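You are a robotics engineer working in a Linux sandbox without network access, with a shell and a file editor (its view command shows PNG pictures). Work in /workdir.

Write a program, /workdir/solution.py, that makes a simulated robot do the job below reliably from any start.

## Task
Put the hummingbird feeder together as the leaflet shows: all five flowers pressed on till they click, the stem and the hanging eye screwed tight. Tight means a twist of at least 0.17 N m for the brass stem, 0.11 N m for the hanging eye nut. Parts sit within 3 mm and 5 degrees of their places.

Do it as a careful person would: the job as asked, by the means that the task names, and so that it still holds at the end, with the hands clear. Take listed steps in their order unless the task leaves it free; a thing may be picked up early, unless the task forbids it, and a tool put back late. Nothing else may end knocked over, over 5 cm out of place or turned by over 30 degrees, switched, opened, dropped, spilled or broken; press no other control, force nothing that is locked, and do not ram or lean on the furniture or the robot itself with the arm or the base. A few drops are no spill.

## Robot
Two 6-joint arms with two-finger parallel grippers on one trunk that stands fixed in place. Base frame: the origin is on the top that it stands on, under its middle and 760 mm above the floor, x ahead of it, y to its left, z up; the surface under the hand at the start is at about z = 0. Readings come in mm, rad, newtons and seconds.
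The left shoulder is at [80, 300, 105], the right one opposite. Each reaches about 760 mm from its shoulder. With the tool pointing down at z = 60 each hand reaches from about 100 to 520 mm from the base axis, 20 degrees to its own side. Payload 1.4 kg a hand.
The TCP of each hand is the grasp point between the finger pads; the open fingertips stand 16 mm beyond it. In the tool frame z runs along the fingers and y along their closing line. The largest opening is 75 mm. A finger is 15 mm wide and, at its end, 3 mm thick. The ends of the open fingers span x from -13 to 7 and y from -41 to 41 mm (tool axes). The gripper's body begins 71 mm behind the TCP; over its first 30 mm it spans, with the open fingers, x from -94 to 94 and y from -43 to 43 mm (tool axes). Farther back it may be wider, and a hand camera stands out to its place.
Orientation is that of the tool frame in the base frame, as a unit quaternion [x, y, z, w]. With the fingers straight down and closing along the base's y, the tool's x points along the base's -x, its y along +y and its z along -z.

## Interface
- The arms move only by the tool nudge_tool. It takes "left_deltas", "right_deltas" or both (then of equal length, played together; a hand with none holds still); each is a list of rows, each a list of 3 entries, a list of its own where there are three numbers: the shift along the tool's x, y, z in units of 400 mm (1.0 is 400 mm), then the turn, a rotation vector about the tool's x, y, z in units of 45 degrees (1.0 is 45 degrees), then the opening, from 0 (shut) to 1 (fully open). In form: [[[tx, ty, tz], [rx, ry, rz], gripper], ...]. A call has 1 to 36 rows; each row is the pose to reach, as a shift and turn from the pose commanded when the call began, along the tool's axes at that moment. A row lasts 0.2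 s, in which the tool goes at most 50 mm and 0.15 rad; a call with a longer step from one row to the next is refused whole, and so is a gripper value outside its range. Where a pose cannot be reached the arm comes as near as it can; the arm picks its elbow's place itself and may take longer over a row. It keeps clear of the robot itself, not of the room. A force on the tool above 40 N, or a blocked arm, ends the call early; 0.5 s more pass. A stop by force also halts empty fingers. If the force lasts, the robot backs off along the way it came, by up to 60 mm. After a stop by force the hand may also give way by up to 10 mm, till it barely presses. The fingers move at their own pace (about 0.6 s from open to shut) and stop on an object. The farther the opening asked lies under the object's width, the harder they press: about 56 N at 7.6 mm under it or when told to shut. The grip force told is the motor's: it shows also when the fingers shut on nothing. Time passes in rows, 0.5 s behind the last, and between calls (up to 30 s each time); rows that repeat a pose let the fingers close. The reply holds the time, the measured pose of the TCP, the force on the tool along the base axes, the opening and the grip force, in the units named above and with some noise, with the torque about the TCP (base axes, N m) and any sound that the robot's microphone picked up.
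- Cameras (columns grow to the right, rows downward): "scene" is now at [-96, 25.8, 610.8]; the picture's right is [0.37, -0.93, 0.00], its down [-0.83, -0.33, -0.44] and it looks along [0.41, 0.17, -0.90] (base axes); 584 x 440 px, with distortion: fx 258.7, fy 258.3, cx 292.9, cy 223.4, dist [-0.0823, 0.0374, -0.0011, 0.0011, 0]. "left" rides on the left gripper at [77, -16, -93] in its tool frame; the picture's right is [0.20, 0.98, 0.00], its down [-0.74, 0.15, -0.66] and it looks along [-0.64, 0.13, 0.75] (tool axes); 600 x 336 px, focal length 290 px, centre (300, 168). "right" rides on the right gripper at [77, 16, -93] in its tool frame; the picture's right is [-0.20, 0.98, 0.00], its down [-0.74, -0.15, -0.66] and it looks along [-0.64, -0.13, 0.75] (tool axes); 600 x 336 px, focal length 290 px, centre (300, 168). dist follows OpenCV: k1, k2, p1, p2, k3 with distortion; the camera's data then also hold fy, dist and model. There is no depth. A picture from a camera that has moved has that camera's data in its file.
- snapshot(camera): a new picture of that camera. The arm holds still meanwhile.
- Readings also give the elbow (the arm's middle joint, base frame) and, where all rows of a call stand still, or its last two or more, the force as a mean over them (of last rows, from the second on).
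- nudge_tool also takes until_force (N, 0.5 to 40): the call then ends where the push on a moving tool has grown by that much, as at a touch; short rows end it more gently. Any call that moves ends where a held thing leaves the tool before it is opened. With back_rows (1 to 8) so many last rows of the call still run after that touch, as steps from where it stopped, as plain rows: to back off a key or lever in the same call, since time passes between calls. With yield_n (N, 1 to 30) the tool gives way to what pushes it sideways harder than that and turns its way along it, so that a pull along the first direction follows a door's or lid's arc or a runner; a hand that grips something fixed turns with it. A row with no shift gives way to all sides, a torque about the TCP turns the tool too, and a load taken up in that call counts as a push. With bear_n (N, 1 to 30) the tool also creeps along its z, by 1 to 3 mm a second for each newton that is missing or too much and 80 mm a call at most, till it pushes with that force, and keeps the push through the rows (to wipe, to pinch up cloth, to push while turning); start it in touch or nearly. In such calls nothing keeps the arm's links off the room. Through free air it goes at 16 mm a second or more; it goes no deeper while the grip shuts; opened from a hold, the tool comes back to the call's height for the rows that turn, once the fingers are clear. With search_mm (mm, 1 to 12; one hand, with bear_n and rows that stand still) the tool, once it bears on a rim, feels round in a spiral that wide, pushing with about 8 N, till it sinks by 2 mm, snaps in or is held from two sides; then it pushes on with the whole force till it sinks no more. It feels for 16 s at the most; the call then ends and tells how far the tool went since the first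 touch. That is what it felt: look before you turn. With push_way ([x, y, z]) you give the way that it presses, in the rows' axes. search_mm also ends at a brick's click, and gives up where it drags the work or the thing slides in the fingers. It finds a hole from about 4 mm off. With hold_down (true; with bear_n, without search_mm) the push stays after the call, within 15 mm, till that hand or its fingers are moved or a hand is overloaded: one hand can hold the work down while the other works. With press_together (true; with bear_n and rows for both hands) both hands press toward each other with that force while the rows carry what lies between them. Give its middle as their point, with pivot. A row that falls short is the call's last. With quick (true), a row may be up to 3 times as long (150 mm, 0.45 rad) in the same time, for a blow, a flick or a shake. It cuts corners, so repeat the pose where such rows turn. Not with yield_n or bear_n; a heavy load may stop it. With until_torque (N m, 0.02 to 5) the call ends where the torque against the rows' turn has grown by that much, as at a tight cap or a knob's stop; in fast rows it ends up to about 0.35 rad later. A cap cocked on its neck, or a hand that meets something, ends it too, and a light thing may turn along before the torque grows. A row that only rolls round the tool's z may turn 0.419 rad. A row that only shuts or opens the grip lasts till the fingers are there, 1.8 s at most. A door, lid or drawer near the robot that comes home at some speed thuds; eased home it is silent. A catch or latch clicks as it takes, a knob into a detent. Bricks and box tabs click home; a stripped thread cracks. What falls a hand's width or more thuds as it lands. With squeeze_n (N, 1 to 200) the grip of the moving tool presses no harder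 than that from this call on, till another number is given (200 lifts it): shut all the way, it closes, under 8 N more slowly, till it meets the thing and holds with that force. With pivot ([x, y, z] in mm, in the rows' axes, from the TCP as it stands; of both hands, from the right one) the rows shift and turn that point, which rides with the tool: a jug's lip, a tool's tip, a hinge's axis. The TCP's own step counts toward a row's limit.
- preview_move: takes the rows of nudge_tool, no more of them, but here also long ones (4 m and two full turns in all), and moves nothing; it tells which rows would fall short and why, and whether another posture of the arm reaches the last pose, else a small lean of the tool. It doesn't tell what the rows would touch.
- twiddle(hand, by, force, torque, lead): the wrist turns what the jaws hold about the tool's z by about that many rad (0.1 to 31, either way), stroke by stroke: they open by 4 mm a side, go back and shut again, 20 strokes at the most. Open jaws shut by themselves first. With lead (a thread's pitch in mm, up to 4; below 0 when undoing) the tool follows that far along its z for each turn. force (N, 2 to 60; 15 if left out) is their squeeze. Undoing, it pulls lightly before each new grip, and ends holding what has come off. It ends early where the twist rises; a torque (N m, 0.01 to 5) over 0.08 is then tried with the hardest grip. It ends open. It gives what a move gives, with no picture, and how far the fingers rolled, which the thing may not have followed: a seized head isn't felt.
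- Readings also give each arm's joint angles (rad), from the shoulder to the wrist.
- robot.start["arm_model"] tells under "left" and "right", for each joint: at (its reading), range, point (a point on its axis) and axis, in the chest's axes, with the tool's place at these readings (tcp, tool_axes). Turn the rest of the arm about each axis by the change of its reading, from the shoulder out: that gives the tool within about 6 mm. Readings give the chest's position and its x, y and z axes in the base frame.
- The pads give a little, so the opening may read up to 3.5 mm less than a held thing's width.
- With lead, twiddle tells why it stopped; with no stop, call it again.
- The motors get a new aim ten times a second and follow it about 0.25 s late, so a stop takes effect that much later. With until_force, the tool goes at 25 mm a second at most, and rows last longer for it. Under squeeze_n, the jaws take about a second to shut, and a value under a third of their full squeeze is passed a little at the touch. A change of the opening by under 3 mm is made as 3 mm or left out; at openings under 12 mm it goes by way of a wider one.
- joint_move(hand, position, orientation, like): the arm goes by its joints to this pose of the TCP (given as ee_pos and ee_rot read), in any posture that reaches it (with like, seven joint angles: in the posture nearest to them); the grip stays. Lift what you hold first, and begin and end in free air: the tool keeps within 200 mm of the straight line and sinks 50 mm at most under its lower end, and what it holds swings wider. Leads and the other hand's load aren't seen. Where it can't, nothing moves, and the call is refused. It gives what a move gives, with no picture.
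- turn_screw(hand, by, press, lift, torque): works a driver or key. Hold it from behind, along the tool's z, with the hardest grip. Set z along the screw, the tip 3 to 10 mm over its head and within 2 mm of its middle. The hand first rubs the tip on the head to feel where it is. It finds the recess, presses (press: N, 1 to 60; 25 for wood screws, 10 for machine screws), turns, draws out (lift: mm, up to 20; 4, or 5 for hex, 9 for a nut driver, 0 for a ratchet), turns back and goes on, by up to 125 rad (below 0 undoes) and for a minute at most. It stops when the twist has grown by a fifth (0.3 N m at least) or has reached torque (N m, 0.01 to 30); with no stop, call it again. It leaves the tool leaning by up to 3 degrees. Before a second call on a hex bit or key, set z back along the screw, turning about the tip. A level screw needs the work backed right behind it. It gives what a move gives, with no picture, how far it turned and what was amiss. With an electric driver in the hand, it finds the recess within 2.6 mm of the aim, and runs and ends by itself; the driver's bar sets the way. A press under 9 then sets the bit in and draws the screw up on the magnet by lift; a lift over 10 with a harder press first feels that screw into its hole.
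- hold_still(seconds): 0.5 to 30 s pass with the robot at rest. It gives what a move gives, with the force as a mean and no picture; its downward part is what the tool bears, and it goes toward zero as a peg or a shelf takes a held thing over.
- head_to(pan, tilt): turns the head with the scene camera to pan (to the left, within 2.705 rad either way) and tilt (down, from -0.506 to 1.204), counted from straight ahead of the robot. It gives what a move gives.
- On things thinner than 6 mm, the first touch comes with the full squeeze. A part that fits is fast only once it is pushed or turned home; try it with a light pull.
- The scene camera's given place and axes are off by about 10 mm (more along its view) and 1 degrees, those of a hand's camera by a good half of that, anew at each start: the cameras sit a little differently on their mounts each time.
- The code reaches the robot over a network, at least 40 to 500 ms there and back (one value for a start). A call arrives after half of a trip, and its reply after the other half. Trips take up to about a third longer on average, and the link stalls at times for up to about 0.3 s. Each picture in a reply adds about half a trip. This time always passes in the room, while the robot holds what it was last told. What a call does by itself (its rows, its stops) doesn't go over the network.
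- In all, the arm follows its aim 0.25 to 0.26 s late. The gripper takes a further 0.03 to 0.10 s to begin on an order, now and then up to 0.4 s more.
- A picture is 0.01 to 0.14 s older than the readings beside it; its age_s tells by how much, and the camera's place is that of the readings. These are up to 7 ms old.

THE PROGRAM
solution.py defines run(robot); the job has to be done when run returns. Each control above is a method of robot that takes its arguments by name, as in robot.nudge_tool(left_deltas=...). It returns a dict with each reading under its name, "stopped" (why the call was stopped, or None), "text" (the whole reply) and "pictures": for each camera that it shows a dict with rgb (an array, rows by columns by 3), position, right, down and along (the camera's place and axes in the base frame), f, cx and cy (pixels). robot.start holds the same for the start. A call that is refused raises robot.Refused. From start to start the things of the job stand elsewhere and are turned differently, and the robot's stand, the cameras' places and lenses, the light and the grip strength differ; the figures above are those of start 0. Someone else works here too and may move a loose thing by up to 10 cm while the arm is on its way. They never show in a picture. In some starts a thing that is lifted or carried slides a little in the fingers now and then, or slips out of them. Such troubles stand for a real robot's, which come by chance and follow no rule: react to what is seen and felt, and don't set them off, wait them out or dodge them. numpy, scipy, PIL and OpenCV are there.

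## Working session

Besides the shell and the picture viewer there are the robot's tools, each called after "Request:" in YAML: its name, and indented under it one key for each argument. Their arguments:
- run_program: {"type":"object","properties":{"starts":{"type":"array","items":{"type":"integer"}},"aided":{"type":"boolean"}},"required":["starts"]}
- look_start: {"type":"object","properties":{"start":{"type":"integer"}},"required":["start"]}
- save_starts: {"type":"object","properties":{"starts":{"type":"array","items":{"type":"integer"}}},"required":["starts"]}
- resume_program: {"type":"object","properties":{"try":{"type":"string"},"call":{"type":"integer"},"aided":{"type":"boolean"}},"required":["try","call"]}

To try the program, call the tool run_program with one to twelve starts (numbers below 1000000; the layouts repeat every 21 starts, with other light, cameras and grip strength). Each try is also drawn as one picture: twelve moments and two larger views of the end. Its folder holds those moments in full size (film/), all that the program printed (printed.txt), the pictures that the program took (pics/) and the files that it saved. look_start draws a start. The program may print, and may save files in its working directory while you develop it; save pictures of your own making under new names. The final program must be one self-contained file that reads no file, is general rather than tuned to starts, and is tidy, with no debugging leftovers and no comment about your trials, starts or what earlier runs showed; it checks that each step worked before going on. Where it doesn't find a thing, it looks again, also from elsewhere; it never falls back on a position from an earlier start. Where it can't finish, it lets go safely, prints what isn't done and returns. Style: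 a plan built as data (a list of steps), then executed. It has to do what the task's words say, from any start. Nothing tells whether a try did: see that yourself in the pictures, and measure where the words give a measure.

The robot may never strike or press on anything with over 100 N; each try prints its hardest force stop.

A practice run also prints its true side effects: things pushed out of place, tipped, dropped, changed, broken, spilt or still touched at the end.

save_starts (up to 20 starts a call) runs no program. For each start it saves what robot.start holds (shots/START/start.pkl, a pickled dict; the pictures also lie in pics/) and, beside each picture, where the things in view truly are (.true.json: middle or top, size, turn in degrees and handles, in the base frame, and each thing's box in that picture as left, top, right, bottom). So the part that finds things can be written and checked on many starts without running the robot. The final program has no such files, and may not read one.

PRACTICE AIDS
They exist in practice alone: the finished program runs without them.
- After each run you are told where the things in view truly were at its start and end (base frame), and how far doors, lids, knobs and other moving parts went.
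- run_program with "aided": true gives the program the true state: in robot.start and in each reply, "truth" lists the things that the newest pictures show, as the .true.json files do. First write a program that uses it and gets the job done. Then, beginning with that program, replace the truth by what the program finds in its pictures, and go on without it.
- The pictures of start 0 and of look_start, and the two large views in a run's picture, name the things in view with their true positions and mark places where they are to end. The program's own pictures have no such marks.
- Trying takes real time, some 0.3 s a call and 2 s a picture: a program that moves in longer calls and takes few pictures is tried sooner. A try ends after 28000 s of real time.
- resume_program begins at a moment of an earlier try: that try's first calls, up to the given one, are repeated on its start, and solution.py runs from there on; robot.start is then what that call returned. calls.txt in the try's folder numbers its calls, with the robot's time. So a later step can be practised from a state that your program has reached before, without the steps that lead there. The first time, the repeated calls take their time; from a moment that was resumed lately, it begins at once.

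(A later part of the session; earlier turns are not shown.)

```bash
cd /workdir; ls; ls runs | tail -30; wc -l src/*.py tools/*.py; cat src/a_base.py src/b_arm.py
```

```text
pics
runs
shots
solution.py
src
start0
tools
view
002_start1
004_start7
005_start7
006_start7
007_start12
007_start7
008_start7
009_start7
010_start7
011_start7
012_start10
012_start11
012_start12
012_start7
013_start7
014_start7
015_start7
016_start7
   94 src/a_base.py
  195 src/b_arm.py
  158 src/c_vision.py
  112 src/d_calib.py
   85 src/e_shapes.py
   51 tools/ba1.py
   46 tools/ba2.py
   27 tools/ba3.py
   45 tools/ba4.py
   22 tools/ba5.py
   44 tools/dev.py
   51 tools/exp.py
   42 tools/feat.py
   29 tools/fing.py
   78 tools/fing2.py
   23 tools/harness.py
   44 tools/kin.py
   27 tools/logs.py
   14 tools/mont.py
   24 tools/overview.py
 1211 total
import cv2
import numpy as np
from scipy import ndimage as ndi
from scipy.spatial import cKDTree
from scipy.spatial.transform import Rotation

# ---------------------------------------------------------------- geometry (mm, degrees)

UP = np.array([0.0, 0.0, 1.0])


def unit(v):
    v = np.asarray(v, float)
    return v / np.maximum(np.linalg.norm(v, axis=-1, keepdims=True), 1e-12)


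def spin(axis, degrees):
    return cv2.Rodrigues(np.radians(degrees) * np.asarray(axis, float))[0]


def rotvec(matrix):
    return Rotation.from_matrix(matrix).as_rotvec()


def pose(rotation=np.eye(3), position=(0, 0, 0)):
    out = np.eye(4)
    out[:3, :3], out[:3, 3] = rotation, position
    return out


def inverse(t):
    return pose(t[:3, :3].T, -t[:3, :3].T @ t[:3, 3])


def carry(t, points):
    return np.asarray(points, float) @ t[:3, :3].T + t[:3, 3]


def shifted(t, offset):
    return pose(t[:3, :3], t[:3, 3] + offset)


def turned(t, axis, degrees, about):
    r = spin(axis, degrees)
    return pose(r, about - r @ about) @ t


def between(a, b, share):
    w = rotvec(a[:3, :3].T @ b[:3, :3])
    return pose(a[:3, :3] @ spin(np.degrees(w), share), a[:3, 3] + share * (b[:3, 3] - a[:3, 3]))


def heading(degrees):
    return np.array([np.cos(np.radians(degrees)), np.sin(np.radians(degrees)), 0.0])


def bearing(v):
    return np.degrees(np.arctan2(v[1], v[0]))


def wrap(degrees):
    return (degrees + 180) % 360 - 180


def hand_rotation(azimuth, tilt, lean=0.0):
    """Camera facing along the azimuth, fingers tilted forward from straight down."""
    down = np.diag([-1.0, 1.0, -1.0])
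    return spin(UP, azimuth) @ spin([0, 1, 0], -tilt) @ spin([1, 0, 0], lean) @ down


def solve(residuals, x, scale, rounds=10):
    """Robust least squares; returns the solution and its residuals."""
    def cost(r):
        return np.log1p((r / scale) ** 2).sum()

    x = np.array(x, float)
    r = residuals(x)
    for _ in range(rounds):
        jac = np.stack([(residuals(x + 1e-4 * e) - r) / 1e-4 for e in np.eye(len(x))], 1)
        weighted = jac / (1 + (r / scale) ** 2)[:, None]
        step = np.linalg.solve(weighted.T @ jac + 1e-9 * np.eye(len(x)), weighted.T @ r)
        for share in (1, 0.4, 0.1):
            trial = residuals(x - share * step)
            if cost(trial) < cost(r):
                break
        else:
            break
        gain = cost(r) - cost(trial)
        x, r = x - share * step, trial
        if gain < 1e-4 * cost(r):
            break
    return x, r


# ---------------------------------------------------------------- the arm

JOINTS = [0, 1, 3, 4, 5, 6]
FRICTION_LAG = np.array([5, 8, 9, 6.5, 6, 7.5]) * 1e-3
SHAKE = (2.4, -2.2, 2, -1.8, 1.6, -1.4, 1.3, -1.2, 1.1, -1, 0.9, -0.8, 0.7, -0.5, 0)
SHAKE_WAY = np.array([1, 1, -1, 1, 1, 1])
FULL_OPENING = 75.0
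TIP = 14.6
CAMERA_MOUNT = pose(Rotation.from_matrix(np.array(
    [[0.2028, 0.9792, 0], [-0.7383, 0.153, -0.6569], [-0.6433, 0.133, 0.754]]).T).as_matrix(),
    [77.4, -15.9, -92.6])
FOCAL, CENTRE = 290.2, np.array([299.5, 167.5])

# What calibration finds: offsets of joints 2 to 6, the base's height, the camera's shift and turn.
OFFSETS, HEIGHT, CAMERA = slice(0, 5), 5, slice(6, 12)
ERROR_SPREAD = np.array([1.0, 1.5, 3, 3, 3, 5, 4, 4, 7, 0.6, 0.6, 0.6])
JOINT_PLAY = np.radians([0.15, 0.05, 0.05, 0.1, 0.18, 0.1])


class Trouble(Exception):
    """A step did not go as it should."""


class Camera:
    def __init__(self, tool, error):
        e = error[CAMERA]
        self.pose = tool @ CAMERA_MOUNT @ pose(spin(e[3:6], 1), e[:3])
        self.position = self.pose[:3, 3]

    def local(self, points):
        return (np.asarray(points, float) - self.position) @ self.pose[:3, :3]

    def project(self, points):
        p = self.local(points)
        return CENTRE + FOCAL * p[..., :2] / np.maximum(p[..., 2:], 1.0)

    def rays(self, pixels):
        p = (np.asarray(pixels, float) - CENTRE) / FOCAL
        return np.concatenate([p, np.ones_like(p[..., :1])], -1) @ self.pose[:3, :3].T

    def at_height(self, pixels, z):
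        rays = self.rays(pixels)
        reach = (z - self.position[2]) / np.minimum(rays[..., 2], -1e-3)
        return self.position + rays * reach[..., None]


class Arm:
    """The left arm, moved by true poses: its calibration stands between them and the motors."""

    def __init__(self, robot):
        self.robot, self.reply = robot, robot.start
        model = robot.start["arm_model"]["left"]
        chest = np.array(robot.start["chest position"])
        self.rest = np.array(model["at"])[JOINTS]
        self.limits = np.array(model["range"])[JOINTS]
        self.points = np.array(model["point"])[JOINTS] + chest
        self.axes = unit(np.array(model["axis"])[JOINTS])
        self.home = pose(Rotation.from_matrix(np.array(model["tool_axes"]).T).as_matrix(),
                         np.array(model["tcp"]) + chest)
        self.error = np.zeros(len(ERROR_SPREAD))
        self.opening = FULL_OPENING
        self.take_stock()

    def forward(self, q, jacobian=False):
        t, points, axes = np.eye(4), [], []
        for point, axis, angle in zip(self.points, self.axes, np.degrees(q - self.rest)):
            points.append(carry(t, point))
            axes.append(t[:3, :3] @ axis)
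            r = spin(axis, angle)
            t = t @ pose(r, point - r @ point)
        t = t @ self.home
        if jacobian:
            return t, np.vstack([np.cross(axes, t[:3, 3] - points).T, 200 * np.array(axes).T])
        return t

    def offsets(self, error):
        return np.radians(np.r_[0, error[OFFSETS]])

    def joints_for(self, target, near=None):
        """Joint readings at which the tool truly has this pose, or None if out of reach."""
        target = shifted(target, -self.error[HEIGHT] * UP)
        if near is None:
            q = self.rest.copy()
            q[0] = -np.radians(self.outward(target[:3, 3]))
        else:
            q = near + self.offsets(self.error)
        for _ in range(40):
            t, jac = self.forward(q, True)
            miss = np.r_[target[:3, 3] - t[:3, 3], 200 * rotvec(target[:3, :3] @ t[:3, :3].T)]
            if np.abs(miss).max() < 0.01:
                q = q - self.offsets(self.error)
                return q if self.leeway(q) > 0.03 else None
            step = np.linalg.solve(jac.T @ jac + 25 * np.eye(6), jac.T @ miss)
            q = q + step * min(1, 0.4 / np.abs(step).max())
        return None

    def leeway(self, q):
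        return min((q - self.limits[:, 0]).min(), (self.limits[:, 1] - q).min())

    def outward(self, point):
        return bearing(np.asarray(point)[:2] - self.points[0, :2])

    def joints(self):
        return np.array(self.reply["left_joint angles"])[JOINTS]

    def read_pose(self):
        return pose(self.forward(self.joints())[:3, :3], self.reply["left_ee_pos"])

    def correct(self, read, q, error=None):
        error = self.error if error is None else error
        true = self.forward(q + self.offsets(error)) @ inverse(self.forward(q)) @ read
        return shifted(true, error[HEIGHT] * UP)

    def where(self):
        return self.correct(self.read_pose(), self.joints())

    def width(self):
        return self.reply["left_opening"]

    def force(self):
        return np.array(self.reply["left_ft_force"])

    def play(self, postures, opening=None, **options):
        """Sends joint postures as rows of tool poses and returns what was told meanwhile."""
        self.opening = self.opening if opening is None else opening
        told = ""
        for first in range(0, len(postures), 36):
            poses = [self.forward(q) for q in postures[first:first + 36]]
            steps = [inverse(self.command) @ t for t in poses]
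            rows = [[(s[:3, 3] / 400).tolist(), (rotvec(s[:3, :3]) / (np.pi / 4)).tolist(),
                     float(self.opening / FULL_OPENING)] for s in steps]
            self.reply = self.robot.nudge_tool(left_deltas=rows, **options)
            told += self.reply["text"]
            if self.reply["stopped"]:
                self.take_stock()
                break
            self.command = poses[-1]
        return told

    def take_stock(self):
        """Takes the place where the arm rests for the place it is told to be."""
        self.command, self.lead = self.read_pose(), np.zeros(6)
        self.aim = self.joints()
        for _ in range(2):
            t, jac = self.forward(self.aim, True)
            self.aim = self.aim + np.linalg.pinv(jac) @ np.r_[self.command[:3, 3] - t[:3, 3], 0, 0, 0]

    def track(self, waypoints, step=30.0, start=None):
        """Joint postures along straight lines through true poses, or None if out of reach."""
        q = self.aim if start is None else self.joints_for(start)
        if q is None:
            return None
        here, postures = self.correct(self.forward(q), q), []
        for goal in waypoints:
            far = np.linalg.norm(goal[:3, 3] - here[:3, 3])
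            angle = np.linalg.norm(rotvec(here[:3, :3].T @ goal[:3, :3]))
            count = int(max(1, np.ceil(far / step), np.ceil(angle / min(0.11, step / 120))))
            for i in range(count):
                q = self.joints_for(between(here, goal, (i + 1) / count), q)
                if q is None:
                    return None
                postures.append(q)
            postures.append(q)
            here = goal
        return postures

    def move(self, *waypoints, opening=None, step=30.0, settle=False, **options):
        """Moves through true poses, each joint led by its friction. Settling shakes that off."""
        postures, rows = self.track(waypoints, step), []
        if postures is None:
            raise Trouble("a pose is out of reach")
        for q in postures:
            self.lead = np.clip(self.lead + (q - self.aim) / 1e-3, -1, 1)
            self.aim = q
            rows.append(q + self.lead * FRICTION_LAG)
        if settle:
            rows += [self.aim + a * SHAKE_WAY * FRICTION_LAG for a in SHAKE]
        told = self.play(rows, opening, **options)
        if settle:
            self.take_stock()
        return told

    def grip(self, opening, **options):
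        self.opening = opening
        row = [[0, 0, 0], [0, 0, 0], float(opening / FULL_OPENING)]
        self.reply = self.robot.nudge_tool(left_deltas=[row] * 3, **options)
        return self.width()

    def look(self):
        picture = self.robot.snapshot(camera="left")["pictures"]["left"]
        axes = np.array([picture["right"], picture["down"], picture["along"]]).T
        camera = pose(Rotation.from_matrix(axes).as_matrix(), picture["position"])
        return View(self, picture["rgb"], camera @ inverse(CAMERA_MOUNT))
```

```bash
cd /workdir; cat src/c_vision.py src/d_calib.py
```

```text
# ---------------------------------------------------------------- pictures

# One finger in the tool frame, y counted from its pad: the edges that the camera sees, and its bulk.
FINGER = np.array([[6.18, 3.12, 14.61], [6.53, 7.57, -11.75], [7.0, 23.16, -50],
                   [6.18, 0, 14.61], [-5.92, 0, 14.61], [-47.68, 2.52, -31]])
FINGER_EDGES = ((0, 1, 8, 1), (1, 2, 10, 1), (3, 4, 3, -1), (4, 5, 14, -1))
FINGER_KNEE = [[6.5, 7.6, -11.8], [6.5, 0, -11.8], [-30, 1.4, -11.8], [-30, 7.6, -11.8]]
FINGER_BULK = (np.array([[6.2, 3.1, TIP], [6.2, 0, TIP], [-5.9, 0, TIP], [-5.9, 3.1, TIP]] + FINGER_KNEE),
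               np.array(FINGER_KNEE + [[7, 31, -69], [7, 0, -69], [-82, 3, -69], [-82, 20, -69]]))
PALM = np.array([[x, y, z] for x in (-94, 10) for y in (-45, 45) for z in (-68, -100)])
SIZE = (336, 600)


def sample(image, pixels):
    p = np.asarray(pixels, np.float32)
    values = ndi.map_coordinates(image, [p[..., 1].ravel(), p[..., 0].ravel()], order=1, mode="nearest")
    return values.reshape(p.shape[:-1])


def blur(image, sigma):
    return cv2.GaussianBlur(image.astype(np.float32), (0, 0), sigma)


def circle(radius, count=32):
    return radius * np.array([heading(a) for a in np.arange(count) * 360 / count])


def paint(pieces, camera, mask=None):
    """The pixels covered by convex pieces."""
    mask = np.zeros(SIZE, np.uint8) if mask is None else mask
    for piece in pieces:
        corners = np.clip(camera.project(piece), -3000, 3000)
        cv2.fillConvexPoly(mask, cv2.convexHull(np.rint(corners * 16).astype(np.int32)), 1, shift=4)
    return mask


def hand_pieces(width):
    return [(piece + [0, width / 2, 0]) * [1, side, 1] for piece in FINGER_BULK for side in (1, -1)] + [PALM]


def find_edges(image, pixels, normals, reach):
    """Where the image rises most steeply along each normal, and how steeply."""
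    t = np.arange(-reach - 1, reach + 1.01, 0.5)
    v = sample(image, pixels[:, None] + normals[:, None] * t[None, :, None])
    g = v[:, 2:] - v[:, :-2]
    g, t = 0.25 * g[:, :-2] + 0.5 * g[:, 1:-1] + 0.25 * g[:, 2:], t[2:-2]
    k, i = np.clip(g.argmax(1), 1, len(t) - 2), np.arange(len(pixels))
    a, b, c = g[i, k - 1], g[i, k], g[i, k + 1]
    at = t[k] + 0.5 * np.clip(0.5 * (a - c) / np.minimum(a - 2 * b + c, -1e-9), -0.5, 0.5)
    return pixels + normals * at[:, None], b * ((b >= a) & (b >= c))


class View:
    """A hand picture with the readings it was taken at. The grey fingers give its white balance."""

    def __init__(self, arm, rgb, read):
        self.arm, self.rgb, self.read = arm, rgb, read
        self.q, self.width = arm.joints(), arm.width()
        self.develop()

    def develop(self):
        hand = paint(hand_pieces(self.width), Camera(np.eye(4), self.arm.error))
        self.hidden = cv2.dilate(hand, np.ones((5, 5), np.uint8)) > 0
        grey = np.median(self.rgb[cv2.erode(hand, np.ones((25, 25), np.uint8)) > 0], axis=0) + 4
        r, g, b = np.moveaxis(blur(self.rgb, 0.6) * (grey.mean() / grey).astype(np.float32), 2, 0)
        self.grey = grey
        self.ratio = {"red": np.log((r + 8) / (g + 8)), "yellow": np.log((g + 8) / (b + 8))}
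        self.excess = {"red": r - g, "yellow": g - b}
        self.mask = {"red": (self.ratio["red"] > 0.55) & (self.ratio["yellow"] < 0.35),
                     "yellow": self.ratio["yellow"] > 0.55}

    def tool(self, error=None):
        return self.arm.correct(self.read, self.q, error)

    def camera(self, error=None):
        return Camera(self.tool(error), self.arm.error if error is None else error)

    def sees(self, pixels):
        inside = (np.abs(pixels - CENTRE) < CENTRE - 2).all(-1)
        return inside & (sample(self.hidden.astype(np.uint8), pixels) == 0)


def round_spots(view, image, within, z, radius, ring):
    """Level round spots at height z that are brighter than all round them: centres and contrasts."""
    camera = view.camera()
    bump = blur(image, 1.3) - blur(image, 4.0)
    rows, cols = np.nonzero((bump == ndi.maximum_filter(bump, 5)) & (bump > 0.03) & within)
    centres = camera.at_height(np.c_[cols, rows], z)
    centres = centres[np.linalg.norm(centres - camera.position, axis=1) < 450]
    grid = np.c_[np.mgrid[-1:1.01:0.125, -1:1.01:0.125].reshape(2, -1).T * ring, np.zeros(289)]
    grid = grid[np.linalg.norm(grid, axis=1) < ring]
    core, contrast = np.linalg.norm(grid, axis=1) < 0.6 * radius, np.zeros(0)
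    for _ in range(4 if len(centres) else 0):
        inner = sample(image, camera.project(centres[:, None] + grid))
        outer = sample(image, camera.project(centres[:, None] + circle(ring, 16)))
        level, peak = np.median(outer, axis=1), inner[:, core].mean(1)
        w = np.clip((inner - level[:, None]) / np.maximum(peak - level, 1e-3)[:, None] - 0.3, 0, 0.5) + 1e-9
        centres = centres + w @ grid / w.sum(1)[:, None]
        contrast = peak - np.sort(outer, axis=1)[:, -2]
    keep = []
    for i in np.argsort(-contrast):
        apart = all(np.linalg.norm(centres[i] - centres[j]) > ring for j in keep)
        if apart and view.sees(camera.project(centres[i] + circle(radius, 8))).all():
            keep.append(i)
    return centres[keep], contrast[keep]


# ---------------------------------------------------------------- marks on the parts

TRAY_FLOOR = 4.0
EYE_Z = 14.5
SPIGOT_Z, SPIGOT_RING = 20.5, 51.0


def flower_eyes(view, z):
    """Centres of orange discs at height z that have yellow petals all round."""
    yellow = view.mask["yellow"]
    centres, contrast = round_spots(view, view.ratio["red"], ndi.binary_fill_holes(yellow), z, 4.4, 7.5)
    centres = centres[contrast > 0.2]
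    petals = view.camera().project(centres[:, None] + circle(11, 16))
    seen = view.sees(petals)
    return centres[((sample(yellow.astype(np.float32), petals) > 0.5) & seen).sum(1) > 0.85 * seen.sum(1)]


def spigots(centre, yaw):
    return centre + SPIGOT_RING * np.array([heading(yaw + 72 * k) for k in range(5)])


def spigot_dots(view, z, slack=5.0):
    """The dark dots at height z that make the cover's ring of five: dots, ring centre and yaw."""
    red = ndi.binary_fill_holes(ndi.binary_closing(view.mask["red"], iterations=2))
    dark = -np.log(blur(view.rgb[..., 0], 0.5) + 20)
    dots, contrast = round_spots(view, dark, ndi.binary_erosion(red, iterations=2), z, 2.2, 3.9)
    dots, contrast = dots[contrast > 0.06], contrast[contrast > 0.06]
    best, found = 0, None
    for a in dots:
        for b in dots:
            for apart in (72, 144):
                chord = np.linalg.norm(b - a)
                if abs(chord / (2 * SPIGOT_RING * np.sin(np.radians(apart / 2))) - 1) > slack / 40:
                    continue
                centre = (a + b) / 2 + np.cross(UP, b - a) / 2 / np.tan(np.radians(apart / 2))
                ring = centre + np.array([spin(UP, 72 * k) @ (a - centre) for k in range(5)])
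                gaps = np.linalg.norm(ring[:, None] - dots, axis=2)
                hit = gaps.min(1) < slack
                on_red = sample(red.astype(np.float32), view.camera().project(centre + circle(35, 12))).mean()
                score = (np.minimum(contrast[gaps.argmin(1)], 0.3) + 0.3 - 0.1 * gaps.min(1) / slack)[hit].sum()
                if hit.sum() >= 3 and on_red > 0.5 and score > best:
                    best, found = score, (dots[gaps.argmin(1)[hit]], np.nonzero(hit)[0])
    if found is None:
        return np.zeros((0, 3)), None, None
    dots, index = found
    model = spigots(np.zeros(3), 0)[index]
    a, b = model - model.mean(0), dots - dots.mean(0)
    yaw = bearing([(a * b).sum(), np.cross(a, b)[:, 2].sum()])
    return dots, dots.mean(0) - spin(UP, yaw) @ model.mean(0), yaw


# ---------------------------------------------------------------- calibration

def finger_outline(width, camera):
    """Points on the open fingers' outline in the tool frame, their pixels and outward normals."""
    points, ways = [], []
    for side in (1, -1):
        corners = (FINGER + [0, width / 2, 0]) * [1, side, 1]
        for a, b, count, sense in FINGER_EDGES:
            share = (np.arange(count) + 0.8) / (count + 0.6)
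            points.append(corners[a] + share[:, None] * (corners[b] - corners[a]))
            ways.append(np.tile((corners[b] - corners[a]) * side * sense, (count, 1)))
    points = np.concatenate(points)
    pixels = camera.project(points)
    along = unit(camera.project(points + 1e-3 * np.concatenate(ways)) - pixels)
    return points, pixels, np.c_[along[:, 1], -along[:, 0]]


def finger_misfit(edges, error):
    miss = Camera(np.eye(4), error).project(edges[:, :3]) - edges[:, 3:5]
    return (miss * edges[:, 5:]).sum(1) * min(1, np.sqrt(40 / len(edges)))


def fit_mount(views):
    """Finds the camera's place on the hand from the fingers. Returns it and the edges used."""
    images = [np.log(blur(v.rgb[..., 0], 0.6) + 25) for v in views]
    soft = [blur(image, 1.5) for image in images[:4]]
    grid = np.mgrid[-14:14.1, -14:14.1].reshape(2, -1).T
    best, error = -np.inf, None
    for depth in range(-24, 25, 4):
        trial = np.zeros(len(ERROR_SPREAD))
        trial[CAMERA][2] = depth
        camera, total = Camera(np.eye(4), trial), 0
        for view, image in zip(views, soft):
            points, pixels, normals = finger_outline(view.width, camera)
            moved = pixels - grid[:, None] * FOCAL / camera.local(points)[None, :, 2:]
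            rise = sample(image, moved + 2 * normals) - sample(image, moved - 2 * normals)
            total = total + np.clip(rise, -0.1, 0.25).sum(1)
        if total.max() > best:
            trial[CAMERA][:2] = grid[total.argmax()]
            best, error = total.max(), trial
    for reach in (6, 4, 2, 2):
        found = []
        for view, image in zip(views, images):
            points, pixels, normals = finger_outline(view.width, Camera(np.eye(4), error))
            pixels, rise = find_edges(image, pixels, normals, reach)
            found.append(np.c_[points, pixels, normals][rise > 0.04])
        edges = np.concatenate(found)
        error, _ = solve(lambda e: np.r_[finger_misfit(edges, e), 0.3 * e / ERROR_SPREAD], error, 0.5, 5)
    return error, edges


def group(points, gate):
    """Labels points so that those of one height within the gate of a group's middle share a label."""
    labels, middles = np.zeros(len(points), int), []
    for i, p in enumerate(points):
        gaps = [np.linalg.norm((p - m) * [1, 1, 100]) for m in middles]
        if not gaps or min(gaps) > gate:
            labels[i] = len(middles)
            middles.append(p)
        else:
            labels[i] = np.argmin(gaps)
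            middles[labels[i]] = points[:i + 1][labels[:i + 1] == labels[i]].mean(0)
    return labels, np.array(middles)


def whitening(view, points, noise):
    """Weights for a view's pixel errors that allow for the play in the arm's joints."""
    camera, tcp = view.camera(), view.tool()[:3, 3]
    _, jac = view.arm.forward(view.q, True)
    moves = [camera.project(points + play * (j[:3] + np.cross(j[3:] / 200, points - tcp))) - camera.project(points)
             for j, play in zip(jac.T, JOINT_PLAY)]
    moves = np.reshape(moves, (6, -1))
    values, vectors = np.linalg.eigh(moves.T @ moves + noise ** 2 * np.eye(2 * len(points)))
    return vectors / np.sqrt(values) @ vectors.T


def calibrate(arm, views):
    """Finds the errors with which flower eyes and spigot dots stay put from view to view.

    Returns how many sightings agree with that, and the doubt left in the hand's height.
    """
    arm.error, edges = fit_mount(views)
    count, agreeing, doubt = len(arm.error), 0, np.inf
    for gate, noise in ((22, 1.5), (8, 0.3), (4, 0.1)):
        seen = []
        for view in views:
            view.develop()
            points = np.r_[flower_eyes(view, TRAY_FLOOR + EYE_Z), spigot_dots(view, SPIGOT_Z, min(gate, 7))[0]]
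            if len(points):
                seen.append((view, points, view.camera().project(points), whitening(view, points, noise)))
        if len(seen) < 3:
            break
        labels, marks = group(np.concatenate([s[1] for s in seen]), gate)
        labels = np.split(labels, np.cumsum([len(s[1]) for s in seen])[:-1])
        pairs = {(a, b) for own in labels for a in own for b in own if a < b and min(marks[[a, b], 2]) > SPIGOT_Z - 1}
        a, b = np.array(sorted(pairs), int).reshape(-1, 2).T
        chords = 2 * SPIGOT_RING * np.sin(np.radians(np.where(np.linalg.norm(marks[a] - marks[b], axis=1) < 78, 36, 72)))

        def residuals(x):
            error, places = x[:count], np.c_[x[count:].reshape(-1, 2), marks[:, 2]]
            misses = [weights @ (view.camera(error).project(places[own]) - pixels).ravel()
                      for (view, _, pixels, weights), own in zip(seen, labels)]
            return np.r_[np.concatenate(misses), (np.linalg.norm(places[a] - places[b], axis=1) - chords) / noise,
                         finger_misfit(edges, error) / 0.25, error / ERROR_SPREAD]

        x, r = solve(residuals, np.r_[arm.error, marks[:, :2].ravel()], 4.0, 8)
        arm.error, labels = x[:count], np.concatenate(labels)
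        fits = (np.abs(r[:2 * len(labels)]).reshape(-1, 2).max(1) < 3.5) & (np.bincount(labels)[labels] > 1)
        agreeing, doubt = fits.sum(), np.median(np.abs(r[:2 * len(labels)]))
    return agreeing, doubt, len(labels)
```

```bash
cd /workdir; cat src/e_shapes.py tools/harness.py tools/exp.py; cat solution.py
```

```text
# ---------------------------------------------------------------- shapes

def lathe(*rings):
    """A convex turned piece from (height, radius) pairs."""
    return np.concatenate([circle(r, 72 if r > 40 else 24) + h * UP for h, r in rings])


def hoop(height, radius, wire):
    """An upright ring in the plane y = 0, as short convex pieces."""
    ball = np.r_[circle(wire, 8), circle(wire, 8)[:, [0, 2, 1]], circle(wire, 8)[:, [2, 0, 1]]]
    nodes = circle(radius, 12)[:, [0, 2, 1]] + height * UP
    return [np.r_[ball + a, ball + b] for a, b in zip(nodes, np.roll(nodes, 1, 0))]


def outline(view, camera, pieces):
    """Visible points on the outline of convex pieces, their pixels and inward normals."""
    body = paint(pieces, camera).astype(np.float32)
    points, normals = [], []
    for piece in pieces:
        pixels = camera.project(piece)
        hull = cv2.convexHull(pixels.astype(np.float32), returnPoints=False)[:, 0]
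        hull = np.r_[hull, hull[0]]
        sides = np.diff(pixels[hull], axis=0)
        length = np.r_[0, np.cumsum(np.linalg.norm(sides, axis=1))]
        at = np.arange(0.5, length[-1], max(2.0, length[-1] / 120))
        points.append(np.stack([np.interp(at, length, piece[hull, i]) for i in range(3)], 1))
        normals.append(unit(sides[np.searchsorted(length, at) - 1, ::-1]) * [-1, 1])
    points, normals = np.concatenate(points), np.concatenate(normals)
    pixels = camera.project(points)
    keep = (sample(body, pixels - 1.8 * normals) < 0.2) & view.sees(pixels - normals) & view.sees(pixels + normals)
    return points[keep], pixels[keep], normals[keep]


def fit_shape(views, shape, guess, spread, reaches=(6, 3, 2), pivot=None):
    """Moves a shape till its outline lies on the colour edges of the views.

    The spread tells how far it may be off along and about the base axes (0: not at all).
    Returns the pose, the share of the outline that has an edge and the outline's length.
    """
    spread = np.array(spread, float)
    free = np.nonzero(spread)[0]
    pivot = guess[:3, 3] if pivot is None else pivot
    cameras = [view.camera() for view in views]

    def change(x):
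        full = np.zeros(6)
        full[free] = x
        return shifted(turned(np.eye(4), full[3:], 1, pivot), full[:3])

    x, total = np.zeros(len(free)), 0
    for reach in reaches:
        now, found, total = change(x), [], 0
        for view, camera in zip(views, cameras):
            for colour, pieces in shape.items():
                points, pixels, normals = outline(view, camera, [carry(now @ guess, p) for p in pieces])
                if len(points):
                    edges, rise = find_edges(view.excess[colour], pixels, normals, reach)
                    good = rise > max(2.5, 0.2 * np.percentile(rise, 75))
                    good &= sample(view.ratio[colour], edges + 1.5 * normals) > 0.3
                    found.append((camera, carry(inverse(now), points[good]), edges[good], normals[good]))
                    total += len(points)
        if sum(len(f[1]) for f in found) < 8:
            return guess, 0.0, total

        def residuals(x):
            t = change(x)
            misses = [((c.project(carry(t, p)) - e) * n).sum(1) for c, p, e, n in found]
            return np.concatenate(misses + [1.5 * x / spread[free]])

        x, r = solve(residuals, x, 0.25 * reach + 0.1, 5)
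    return change(x) @ guess, (np.abs(r[:-len(x)]) < 1.0).sum() / total, total


SHAPES = {
    "basin": {"red": [lathe((3, 11.5), (36.7, 11.5))], "yellow": [lathe((38, 3.7), (69, 3.7))]},
    "cover": {"red": [lathe((0, 79.1), (8.1, 79.1), (11.5, 76.3)), lathe((11, 14.3), (30, 14.3))]},
    "flower": {"yellow": [lathe((0, 10.3), (14, 10.3))]
               + [lathe((14, 6.7), (16.6, 6.7)) + p for p in circle(9.95, 6)]},
    "stem": {"yellow": [lathe((0, 12.4), (14.6, 12.4), (19.6, 5.6)), lathe((19, 4.75), (52, 4.75)),
                        lathe((51.6, 4.75), (55.3, 10.9), (59.5, 10.9)), lathe((59, 2.8), (97.6, 2.8))]},
    "cup": {"red": [lathe((0, 17.3), (5.9, 21.6), (9, 22.4), (24.5, 22.8)), lathe((20, 7.5), (27.5, 7.5))]},
    "nut": {"yellow": [lathe((0, 11.75), (12.3, 11.75), (16, 3))] + hoop(27, 10.9, 1.9)},
}


"""dev harness: logging robot + loader of the concatenated sources"""
import sys,glob,pickle,types,time,traceback,numpy as np
np.set_printoptions(suppress=True,linewidth=200,precision=2)
def source(upto='z'):
    return ''.join(open(f).read() for f in sorted(glob.glob('/workdir/src/[a-z]_*.py')) if f.split('/')[-1][0]<=upto)
def build():
    m=types.ModuleType('feeder'); sys.modules['feeder']=m
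    for f in sorted(glob.glob('/workdir/src/[a-z]_*.py')): exec(compile(open(f).read(),f,'exec'),m.__dict__)
    return m
KEYS=('time:','left_','right_','chest','head pan','left joints allow','right joints allow','truth')
def extra(r): return ' | '.join(l for l in r['text'].split('\n') if l.strip() and not l.startswith(KEYS))[:500]
class Logged:
    def __init__(s,robot): s._r=robot; s.start=robot.start; s.Refused=robot.Refused; s.log=[]; s.n=0; s.last=robot.start
    def __getstate__(s): return {'n':s.n}
    def __getattr__(s,name):
        if name.startswith('_'): raise AttributeError(name)
        def call(**kw):
            s.n+=1
            r=getattr(s._r,name)(**kw); s.last=r
            s.log.append(dict(n=s.n,name=name,kw=kw,r={k:v for k,v in r.items() if k!='pictures'})); return r
        return call
def dump(name,obj): pickle.dump(obj,open(name,'wb'))
def get(run,name,start='*'): return pickle.load(open(glob.glob(f'/workdir/runs/{run:03d}_start{start}/{name}')[0],'rb'))
import sys; sys.path.insert(0,'/workdir/tools')
from harness import *
from logs import bright,grid,save
F=build(); globals().update({k:v for k,v in F.__dict__.items() if not k.startswith('__')})
class X:
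    def __init__(s,robot):
        s.R=Logged(robot); s.arm=Arm(s.R); s.views=[]; s.true={}; s.note(robot.start); s.d={}
    @staticmethod
    def resume(robot,run,name,start='*'):
        s=get(run,name+'.ck',start); n=s.R.n; s.R=Logged(robot); s.R.n=n; s.arm.robot=s.R; s.views=[]; return s
    def ck(s,name):
        v,s.views=s.views,[]; dump(name+'.ck',s); s.views=v; print('ck',name,s.R.n)
    def note(s,r):
        for t in r.get('truth') or []:
            k=t['name'].split()[-1]
            if k=='port': s.true.setdefault('flowers',{})[tuple(t['centre'])]=t
            else: s.true[k]=t
    def aim(s,target,dist,az,tilt,lean=0,px=(300,95)):
        r=hand_rotation(az,tilt,lean); c=Camera(pose(r),s.arm.error)
        return pose(r,np.array(target)-c.position-dist*unit(c.rays(np.array(px,float))))
    def look(s,tag=''):
        v=s.arm.look(); v.tag=tag; v.truth=s.R.last.get('truth'); v.n=s.R.n; s.views.append(v); s.note(s.R.last); return v
    def shot(s,T,tag=''):
        if s.arm.joints_for(T) is None: print('unreachable',tag,T[:3,3]); return
        s.arm.move(T,settle=True); return s.look(tag)
    def calib(s):
        arm=s.arm; arm.move(pose(hand_rotation(0,8),[330,290,150]))
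        v=s.shot(pose(hand_rotation(-20,5),[220,240,160])); P=flower_eyes(v,18.5); tray=np.median(P[P[:,0]<450],0)
        v=s.shot(pose(hand_rotation(15,5),[240,360,160])); cov=spigot_dots(v,20.5,7)[1]
        for tg,L in ((cov,((190,-40,5,0),(170,40,0,0),(180,0,25,15))),(tray,((260,50,15,-10),(235,0,0,0),(250,-50,10,15),(270,-20,20,20)))):
            for dist,daz,tilt,lean in L: s.shot(s.aim(tg,dist,arm.outward(tg)+daz,tilt,lean))
        print('calib',calibrate(arm,s.views),arm.error)
        s.d['cover']=pose(np.eye(3),spigot_dots(s.views[3],20.5)[1]*[1,1,0]); s.off=s.d['cover'][:3,3]-np.r_[s.true['cover']['centre'][:2],0]
    def grasp(s,point,az,tilt,bite):
        r=hand_rotation(az,tilt); return pose(r,point-r[:,2]*(TIP-bite))
    def tr(s,k):
        for t in s.views[-1].truth:
            if t['name'].endswith(k): print('   true',k,t['centre'],'yaw',t['yaw'],'tilt',t['tilt'],t['foot_top_z'])
    def st(s,tag,goal=None):
        w=s.arm.where(); r=s.arm.reply
        print(tag,'at',w[:3,3],'' if goal is None else f'miss {w[:3,3]-goal[:3,3]}','w',r['left_opening'],'g',r['left_grip_force'],'F',r['left_ft_force'],'M',r['left_moment'],r['stopped'] or '',extra(r))
    def save(s): dump('views.pkl',s.views); dump('log.pkl',s.R.log)
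def overlay(v,items,zoom=None):
    im=bright(v.rgb).copy(); c=v.camera()
    for name,T in items:
        for col,pcs in SHAPES[name].items():
            for p in outline(v,c,[carry(T,p) for p in pcs])[1]: im[int(np.clip(round(p[1]),0,335)),int(np.clip(round(p[0]),0,599))]=(0,255,255)
    im=im[::-1,::-1].copy(); cv2.putText(im,f"{getattr(v,'n','')} {getattr(v,'tag','')}",(5,20),0,.6,(255,255,255)); return im
def sheet(run,sel=slice(None),cols=3,start='*',scale=1):
    V=get(run,'views.pkl',start); V=V[sel] if isinstance(sel,slice) else [V[i] for i in sel]
    save('a.png',cv2.resize(grid([overlay(v,getattr(v,'items',[])) for v in V],cols),None,fx=scale,fy=scale,interpolation=cv2.INTER_AREA))
import sys; sys.path.insert(0,'/workdir/tools')
from exp import *
def run(robot):
    x=X.resume(robot,14,'f3'); x.arm.error=np.array([0.23,-0.22,-0.29,1.13,-2.46,0.58,1.85,-0.95,3.16,0.42,-0.6,0.05]); x.arm.take_stock()
    try: main(x)
    finally: x.save()
STUD={'yellow':[lathe((58.5,3.7),(69,3.7))]}
SHAPES['stud']=STUD
def main(x):
    arm=x.arm; c=x.d['c']*[1,1,0]; azw=arm.outward(c); TILT=8
    v=x.shot(x.grasp(c+85*UP,azw,TILT,6),'stud'); B,sup,n=fit_shape([v],STUD,pose(np.eye(3),c),[3,3,0,0,0,0]); v.items=[('stud',B)]; print(B[:3,3],sup,n); c=B[:3,3]
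    p=np.r_[400,142,4]+x.off; az=arm.outward(p); G=x.grasp(p+57.5*UP,az,TILT,6)
    arm.move(x.grasp(np.array([190,60,125.]),-55,12,6),x.grasp(np.array([300,180,125.]),az,12,6),shifted(G,[-25,10,45]),opening=55,settle=True); v=x.look('stem')
    S,sup,n=fit_shape([v],SHAPES['stem'],pose(np.eye(3),p),[4,4,0,0,0,0],(10,5,2)); v.items=[('stem',S)]; print(S[:3,3]-x.off,sup,n)
    G=x.grasp(S[:3,3]+57.5*UP,az,TILT,6); arm.move(shifted(G,15*UP),G,step=10); x.st('at',G); arm.grip(0,squeeze_n=40); x.st('shut',G); H=inverse(G)@S
    g=x.grasp(c+(69+57.5)*UP,azw,TILT,6)
    arm.move(shifted(G,60*UP),x.grasp(np.array([250,110,135.]),-45,TILT,6),shifted(g,6*UP),step=20,settle=True)
    for it in range(3):
        v=x.look('over'); w=v.tool(); S,sup,n=fit_shape([v],SHAPES['stem'],w@H,[2,2,2,3,3,0],pivot=carry(w@H,57.5*UP)); v.items=[('stem',S),('stud',B)]; H=inverse(w)@S
        print('stem',S[:3,3]-c,S[:3,2],'%.2f'%sup,n,'collar in tool',carry(H,57.5*UP)); x.tr('stem')
        g=pose(w[:3,:3],w[:3,3]+c+69*UP-S[:3,3])
        if it<2: arm.move(shifted(g,4*UP),settle=True)
    x.d['g']=g; x.d['c']=c; x.d['H']=H; x.ck('stem_over')
    for z in (0,-3,-6,-10):
        arm.move(shifted(g,z*UP),step=1.5); x.st(f' z{z}',g)
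    v=x.look('down'); x.tr('stem'); x.ck('stem_down')
    t=shifted(g,-8*UP)
    for k in range(4):
        for a in ((-40,-80) if k==0 else (0,-80)):
            arm.move(*[turned(t,UP,b,c) for b in np.linspace(a+(40 if k==0 else 80),a,5)[1:]],step=30); x.st(f' turn{k} {a}',g)
        v=x.look('turned'); x.tr('stem'); x.tr('basin')
        arm.grip(34); z=arm.where()[2,3]; t=shifted(g,(z-g[2,3])*UP)
        arm.move(*[turned(t,UP,b,c) for b in np.linspace(-80,80,9)[1:]],step=30); arm.grip(0); x.st(' regrip',g); t=shifted(t,-5*UP)
    x.ck('turned')
```

```bash
cd /workdir; cat runs/016_start7/printed.txt | cut -c1-330; ls runs/016_start7; cat tools/logs.py
```

```text
[195.55 -13.05   0.  ] 1.0 36
[402.66 142.75   4.  ] 0.9215686274509803 153
at at [401.13 149.44  69.37] miss [-0.35  1.71 -0.65] w 54.7 g 0.1 F [0.5, -1.5, 1.9] M [-0.02, 0.04, 0.01]  
shut at [401.63 150.58  67.57] miss [ 0.15  2.84 -2.44] w 20.9 g 32.0 F [-1.7, 0.9, 0.3] M [0.02, 0.03, 0.04]  
stem [-1.58 -2.3  72.25] [0.05 0.01 1.  ] 0.54 190 collar in tool [-4.23  0.11  8.97]
   true stem [192.0, -17.0, 122.0] yaw -43.0 tilt 3 [72.0, 172.0]
stem [-0.43  1.13 72.81] [0.04 0.01 1.  ] 0.52 192 collar in tool [-4.03  0.09  8.51]
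   true stem [194.0, -13.0, 122.0] yaw -43.0 tilt 3 [72.0, 172.0]
stem [-0.19  0.42 71.92] [0.04 0.01 1.  ] 0.48 190 collar in tool [-4.27  0.16  8.9 ]
   true stem [194.0, -14.0, 121.0] yaw -43.0 tilt 3 [71.0, 171.0]
ck stem_over 151
 z0 at [195.73  -8.66 134.58] miss [-0.2  -1.07 -0.19] w 20.9 g 32.9 F [2.5, -3.8, 0.4] M [0.04, 0.05, 0.05]  
 z-3 at [195.74  -9.17 132.  ] miss [-0.19 -1.58 -2.77] w 20.9 g 31.7 F [2.4, -4.6, 1.3] M [0.09, -0.1, -0.02]  
 z-6 at [195.7   -8.77 131.89] miss [-0.23 -1.18 -2.87] w 20.9 g 31.9 F [1.8, -4.8, 3.2] M [0.15, -0.11, -0.02]  
 z-10 at [194.71  -9.26 130.87] miss [-1.22 -1.67 -3.9 ] w 20.9 g 31.6 F [1.0, -3.6, 4.8] M [0.16, -0.07, 0.04]  
   true stem [193.0, -15.0, 115.0] yaw -43.0 tilt 0 [65.0, 164.0]
ck stem_down 156
 turn0 -40 at [197.5   -8.22 130.97] miss [ 1.57 -0.64 -3.8 ] w 20.9 g 31.8 F [2.1, -4.2, 3.3] M [0.07, 0.0, 0.11]  
 turn0 -80 at [199.97  -9.78 130.53] miss [ 4.04 -2.19 -4.23] w 20.9 g 32.8 F [2.1, -2.4, 2.5] M [-0.16, -0.1, 0.09]  
   true stem [195.0, -14.0, 114.0] yaw -122.0 tilt 0 [65.0, 163.0]
 regrip at [191.55 -11.98 131.56] miss [-4.38 -4.39 -3.2 ] w 20.5 g 35.0 F [0.3, -2.0, 0.5] M [0.0, -0.01, -0.05]  
 turn1 0 at [194.61  -5.6  131.03] miss [-1.32  1.99 -3.74] w 20.5 g 35.1 F [-0.3, 3.9, -0.3] M [0.02, 0.28, 0.07]  
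 turn1 -80 at [203.78  -8.66 131.21] miss [ 7.85 -1.07 -3.55] w 20.5 g 35.2 F [3.4, -7.6, 4.8] M [0.33, 0.03, 0.17]  
   true stem [195.0, -15.0, 114.0] yaw 78.0 tilt 0 [65.0, 163.0]
 regrip at [191.84 -11.76 131.06] miss [-4.1  -4.17 -3.71] w 20.9 g 32.2 F [-0.5, -2.6, -0.5] M [0.01, -0.11, -0.03]  
 turn2 0 at [196.11  -5.51 130.45] miss [ 0.18  2.08 -4.31] w 20.9 g 32.5 F [-1.0, 6.1, 0.4] M [-0.12, 0.11, 0.11]  
 turn2 -80 at [205.08 -10.03 130.73] miss [ 9.15 -2.44 -4.03] w 20.9 g 32.3 F [4.4, -5.6, 5.0] M [0.27, 0.07, 0.08]  
   true stem [196.0, -17.0, 113.0] yaw -80.0 tilt 0 [64.0, 162.0]
 regrip at [192.21 -13.08 130.85] miss [-3.72 -5.49 -3.92] w 20.9 g 32.0 F [1.2, -2.3, 0.0] M [-0.03, 0.03, -0.05]  
 turn3 0 at [197.5   -9.31 129.95] miss [ 1.57 -1.72 -4.82] w 20.9 g 31.2 F [-0.9, 5.2, 0.6] M [-0.12, 0.1, 0.09]  
 turn3 -80 at [204.07 -15.64 130.84] miss [ 8.14 -8.05 -3.93] w 20.9 g 32.8 F [2.1, -3.6, 2.5] M [0.24, 0.06, 0.14]  
   true stem [195.0, -24.0, 113.0] yaw 121.0 tilt 1 [64.0, 163.0]
 regrip at [191.93 -17.88 129.9 ] miss [ -4.01 -10.29  -4.87] w 20.9 g 32.5 F [0.8, -5.9, 0.9] M [0.14, 0.06, -0.03]  
ck turned 184
calls.txt
film
film.png
log.pkl
pics
printed.txt
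solution.py
stem_down.ck
stem_over.ck
turned.ck
views.pkl
import pickle,glob,numpy as np,cv2
np.set_printoptions(suppress=True,linewidth=200)
def load(n):
    f=glob.glob(f'/workdir/runs/{n:03d}_*/log.pkl')[0]; return pickle.load(open(f,'rb'))
def snaps(L):
    out=[];last=L[0]['r']
    for e in L:
        if 'left_ee_pos' in e['r']: last=e['r']
        if e['name']=='snapshot':
            h=e['kw']['camera']; out.append(dict(h=h,tag=e['tag'],pic=e['r']['pictures'][h],truth=e['r'].get('truth'),r=last))
    return out
def bright(im,g=0.65,k=1.15): return np.clip(255*k*(im/255.)**g,0,255).astype(np.uint8)
def grid(ims,cols):
    h=max(i.shape[0] for i in ims); w=max(i.shape[1] for i in ims)
    ims=[cv2.copyMakeBorder(i,0,h-i.shape[0],0,w-i.shape[1],0) for i in ims]
    while len(ims)%cols: ims.append(np.zeros_like(ims[0]))
    return np.vstack([np.hstack(ims[i:i+cols]) for i in range(0,len(ims),cols)])
def save(f,im): cv2.imwrite('/workdir/view/'+f,im[:,:,::-1])
def load(n,start=None):
    f=glob.glob(f'/workdir/runs/{n:03d}_start{"*" if start is None else start}*/log.pkl')[0]; return pickle.load(open(f,'rb'))
def scatter(x,y,s=None,title='',ylim=None,size=(300,220)):
    im=np.full((size[1],size[0],3),255,np.uint8); x=np.array(x,float); y=np.array(y,float); lo,hi=ylim or (y.min(),y.max())
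    X=30+(x-x.min())/(np.ptp(x)+1e-9)*(size[0]-40); f=lambda y:size[1]-20-(y-lo)/(hi-lo+1e-9)*(size[1]-40)
    cv2.line(im,(25,int(f(0))),(size[0],int(f(0))),(180,180,180))
    for i in range(len(x)): cv2.circle(im,(int(X[i]),int(f(y[i]))),2 if s is None else int(s[i]),(0,0,200),1)
    for t,p in ((title,(60,12)),('%.2f'%hi,(0,24)),('%.2f'%lo,(0,size[1]-20)),('%.2f'%x.min(),(20,size[1]-4)),('%.2f'%x.max(),(size[0]-40,size[1]-4))): cv2.putText(im,t,p,0,.4,(0,0,0))
    return im
```

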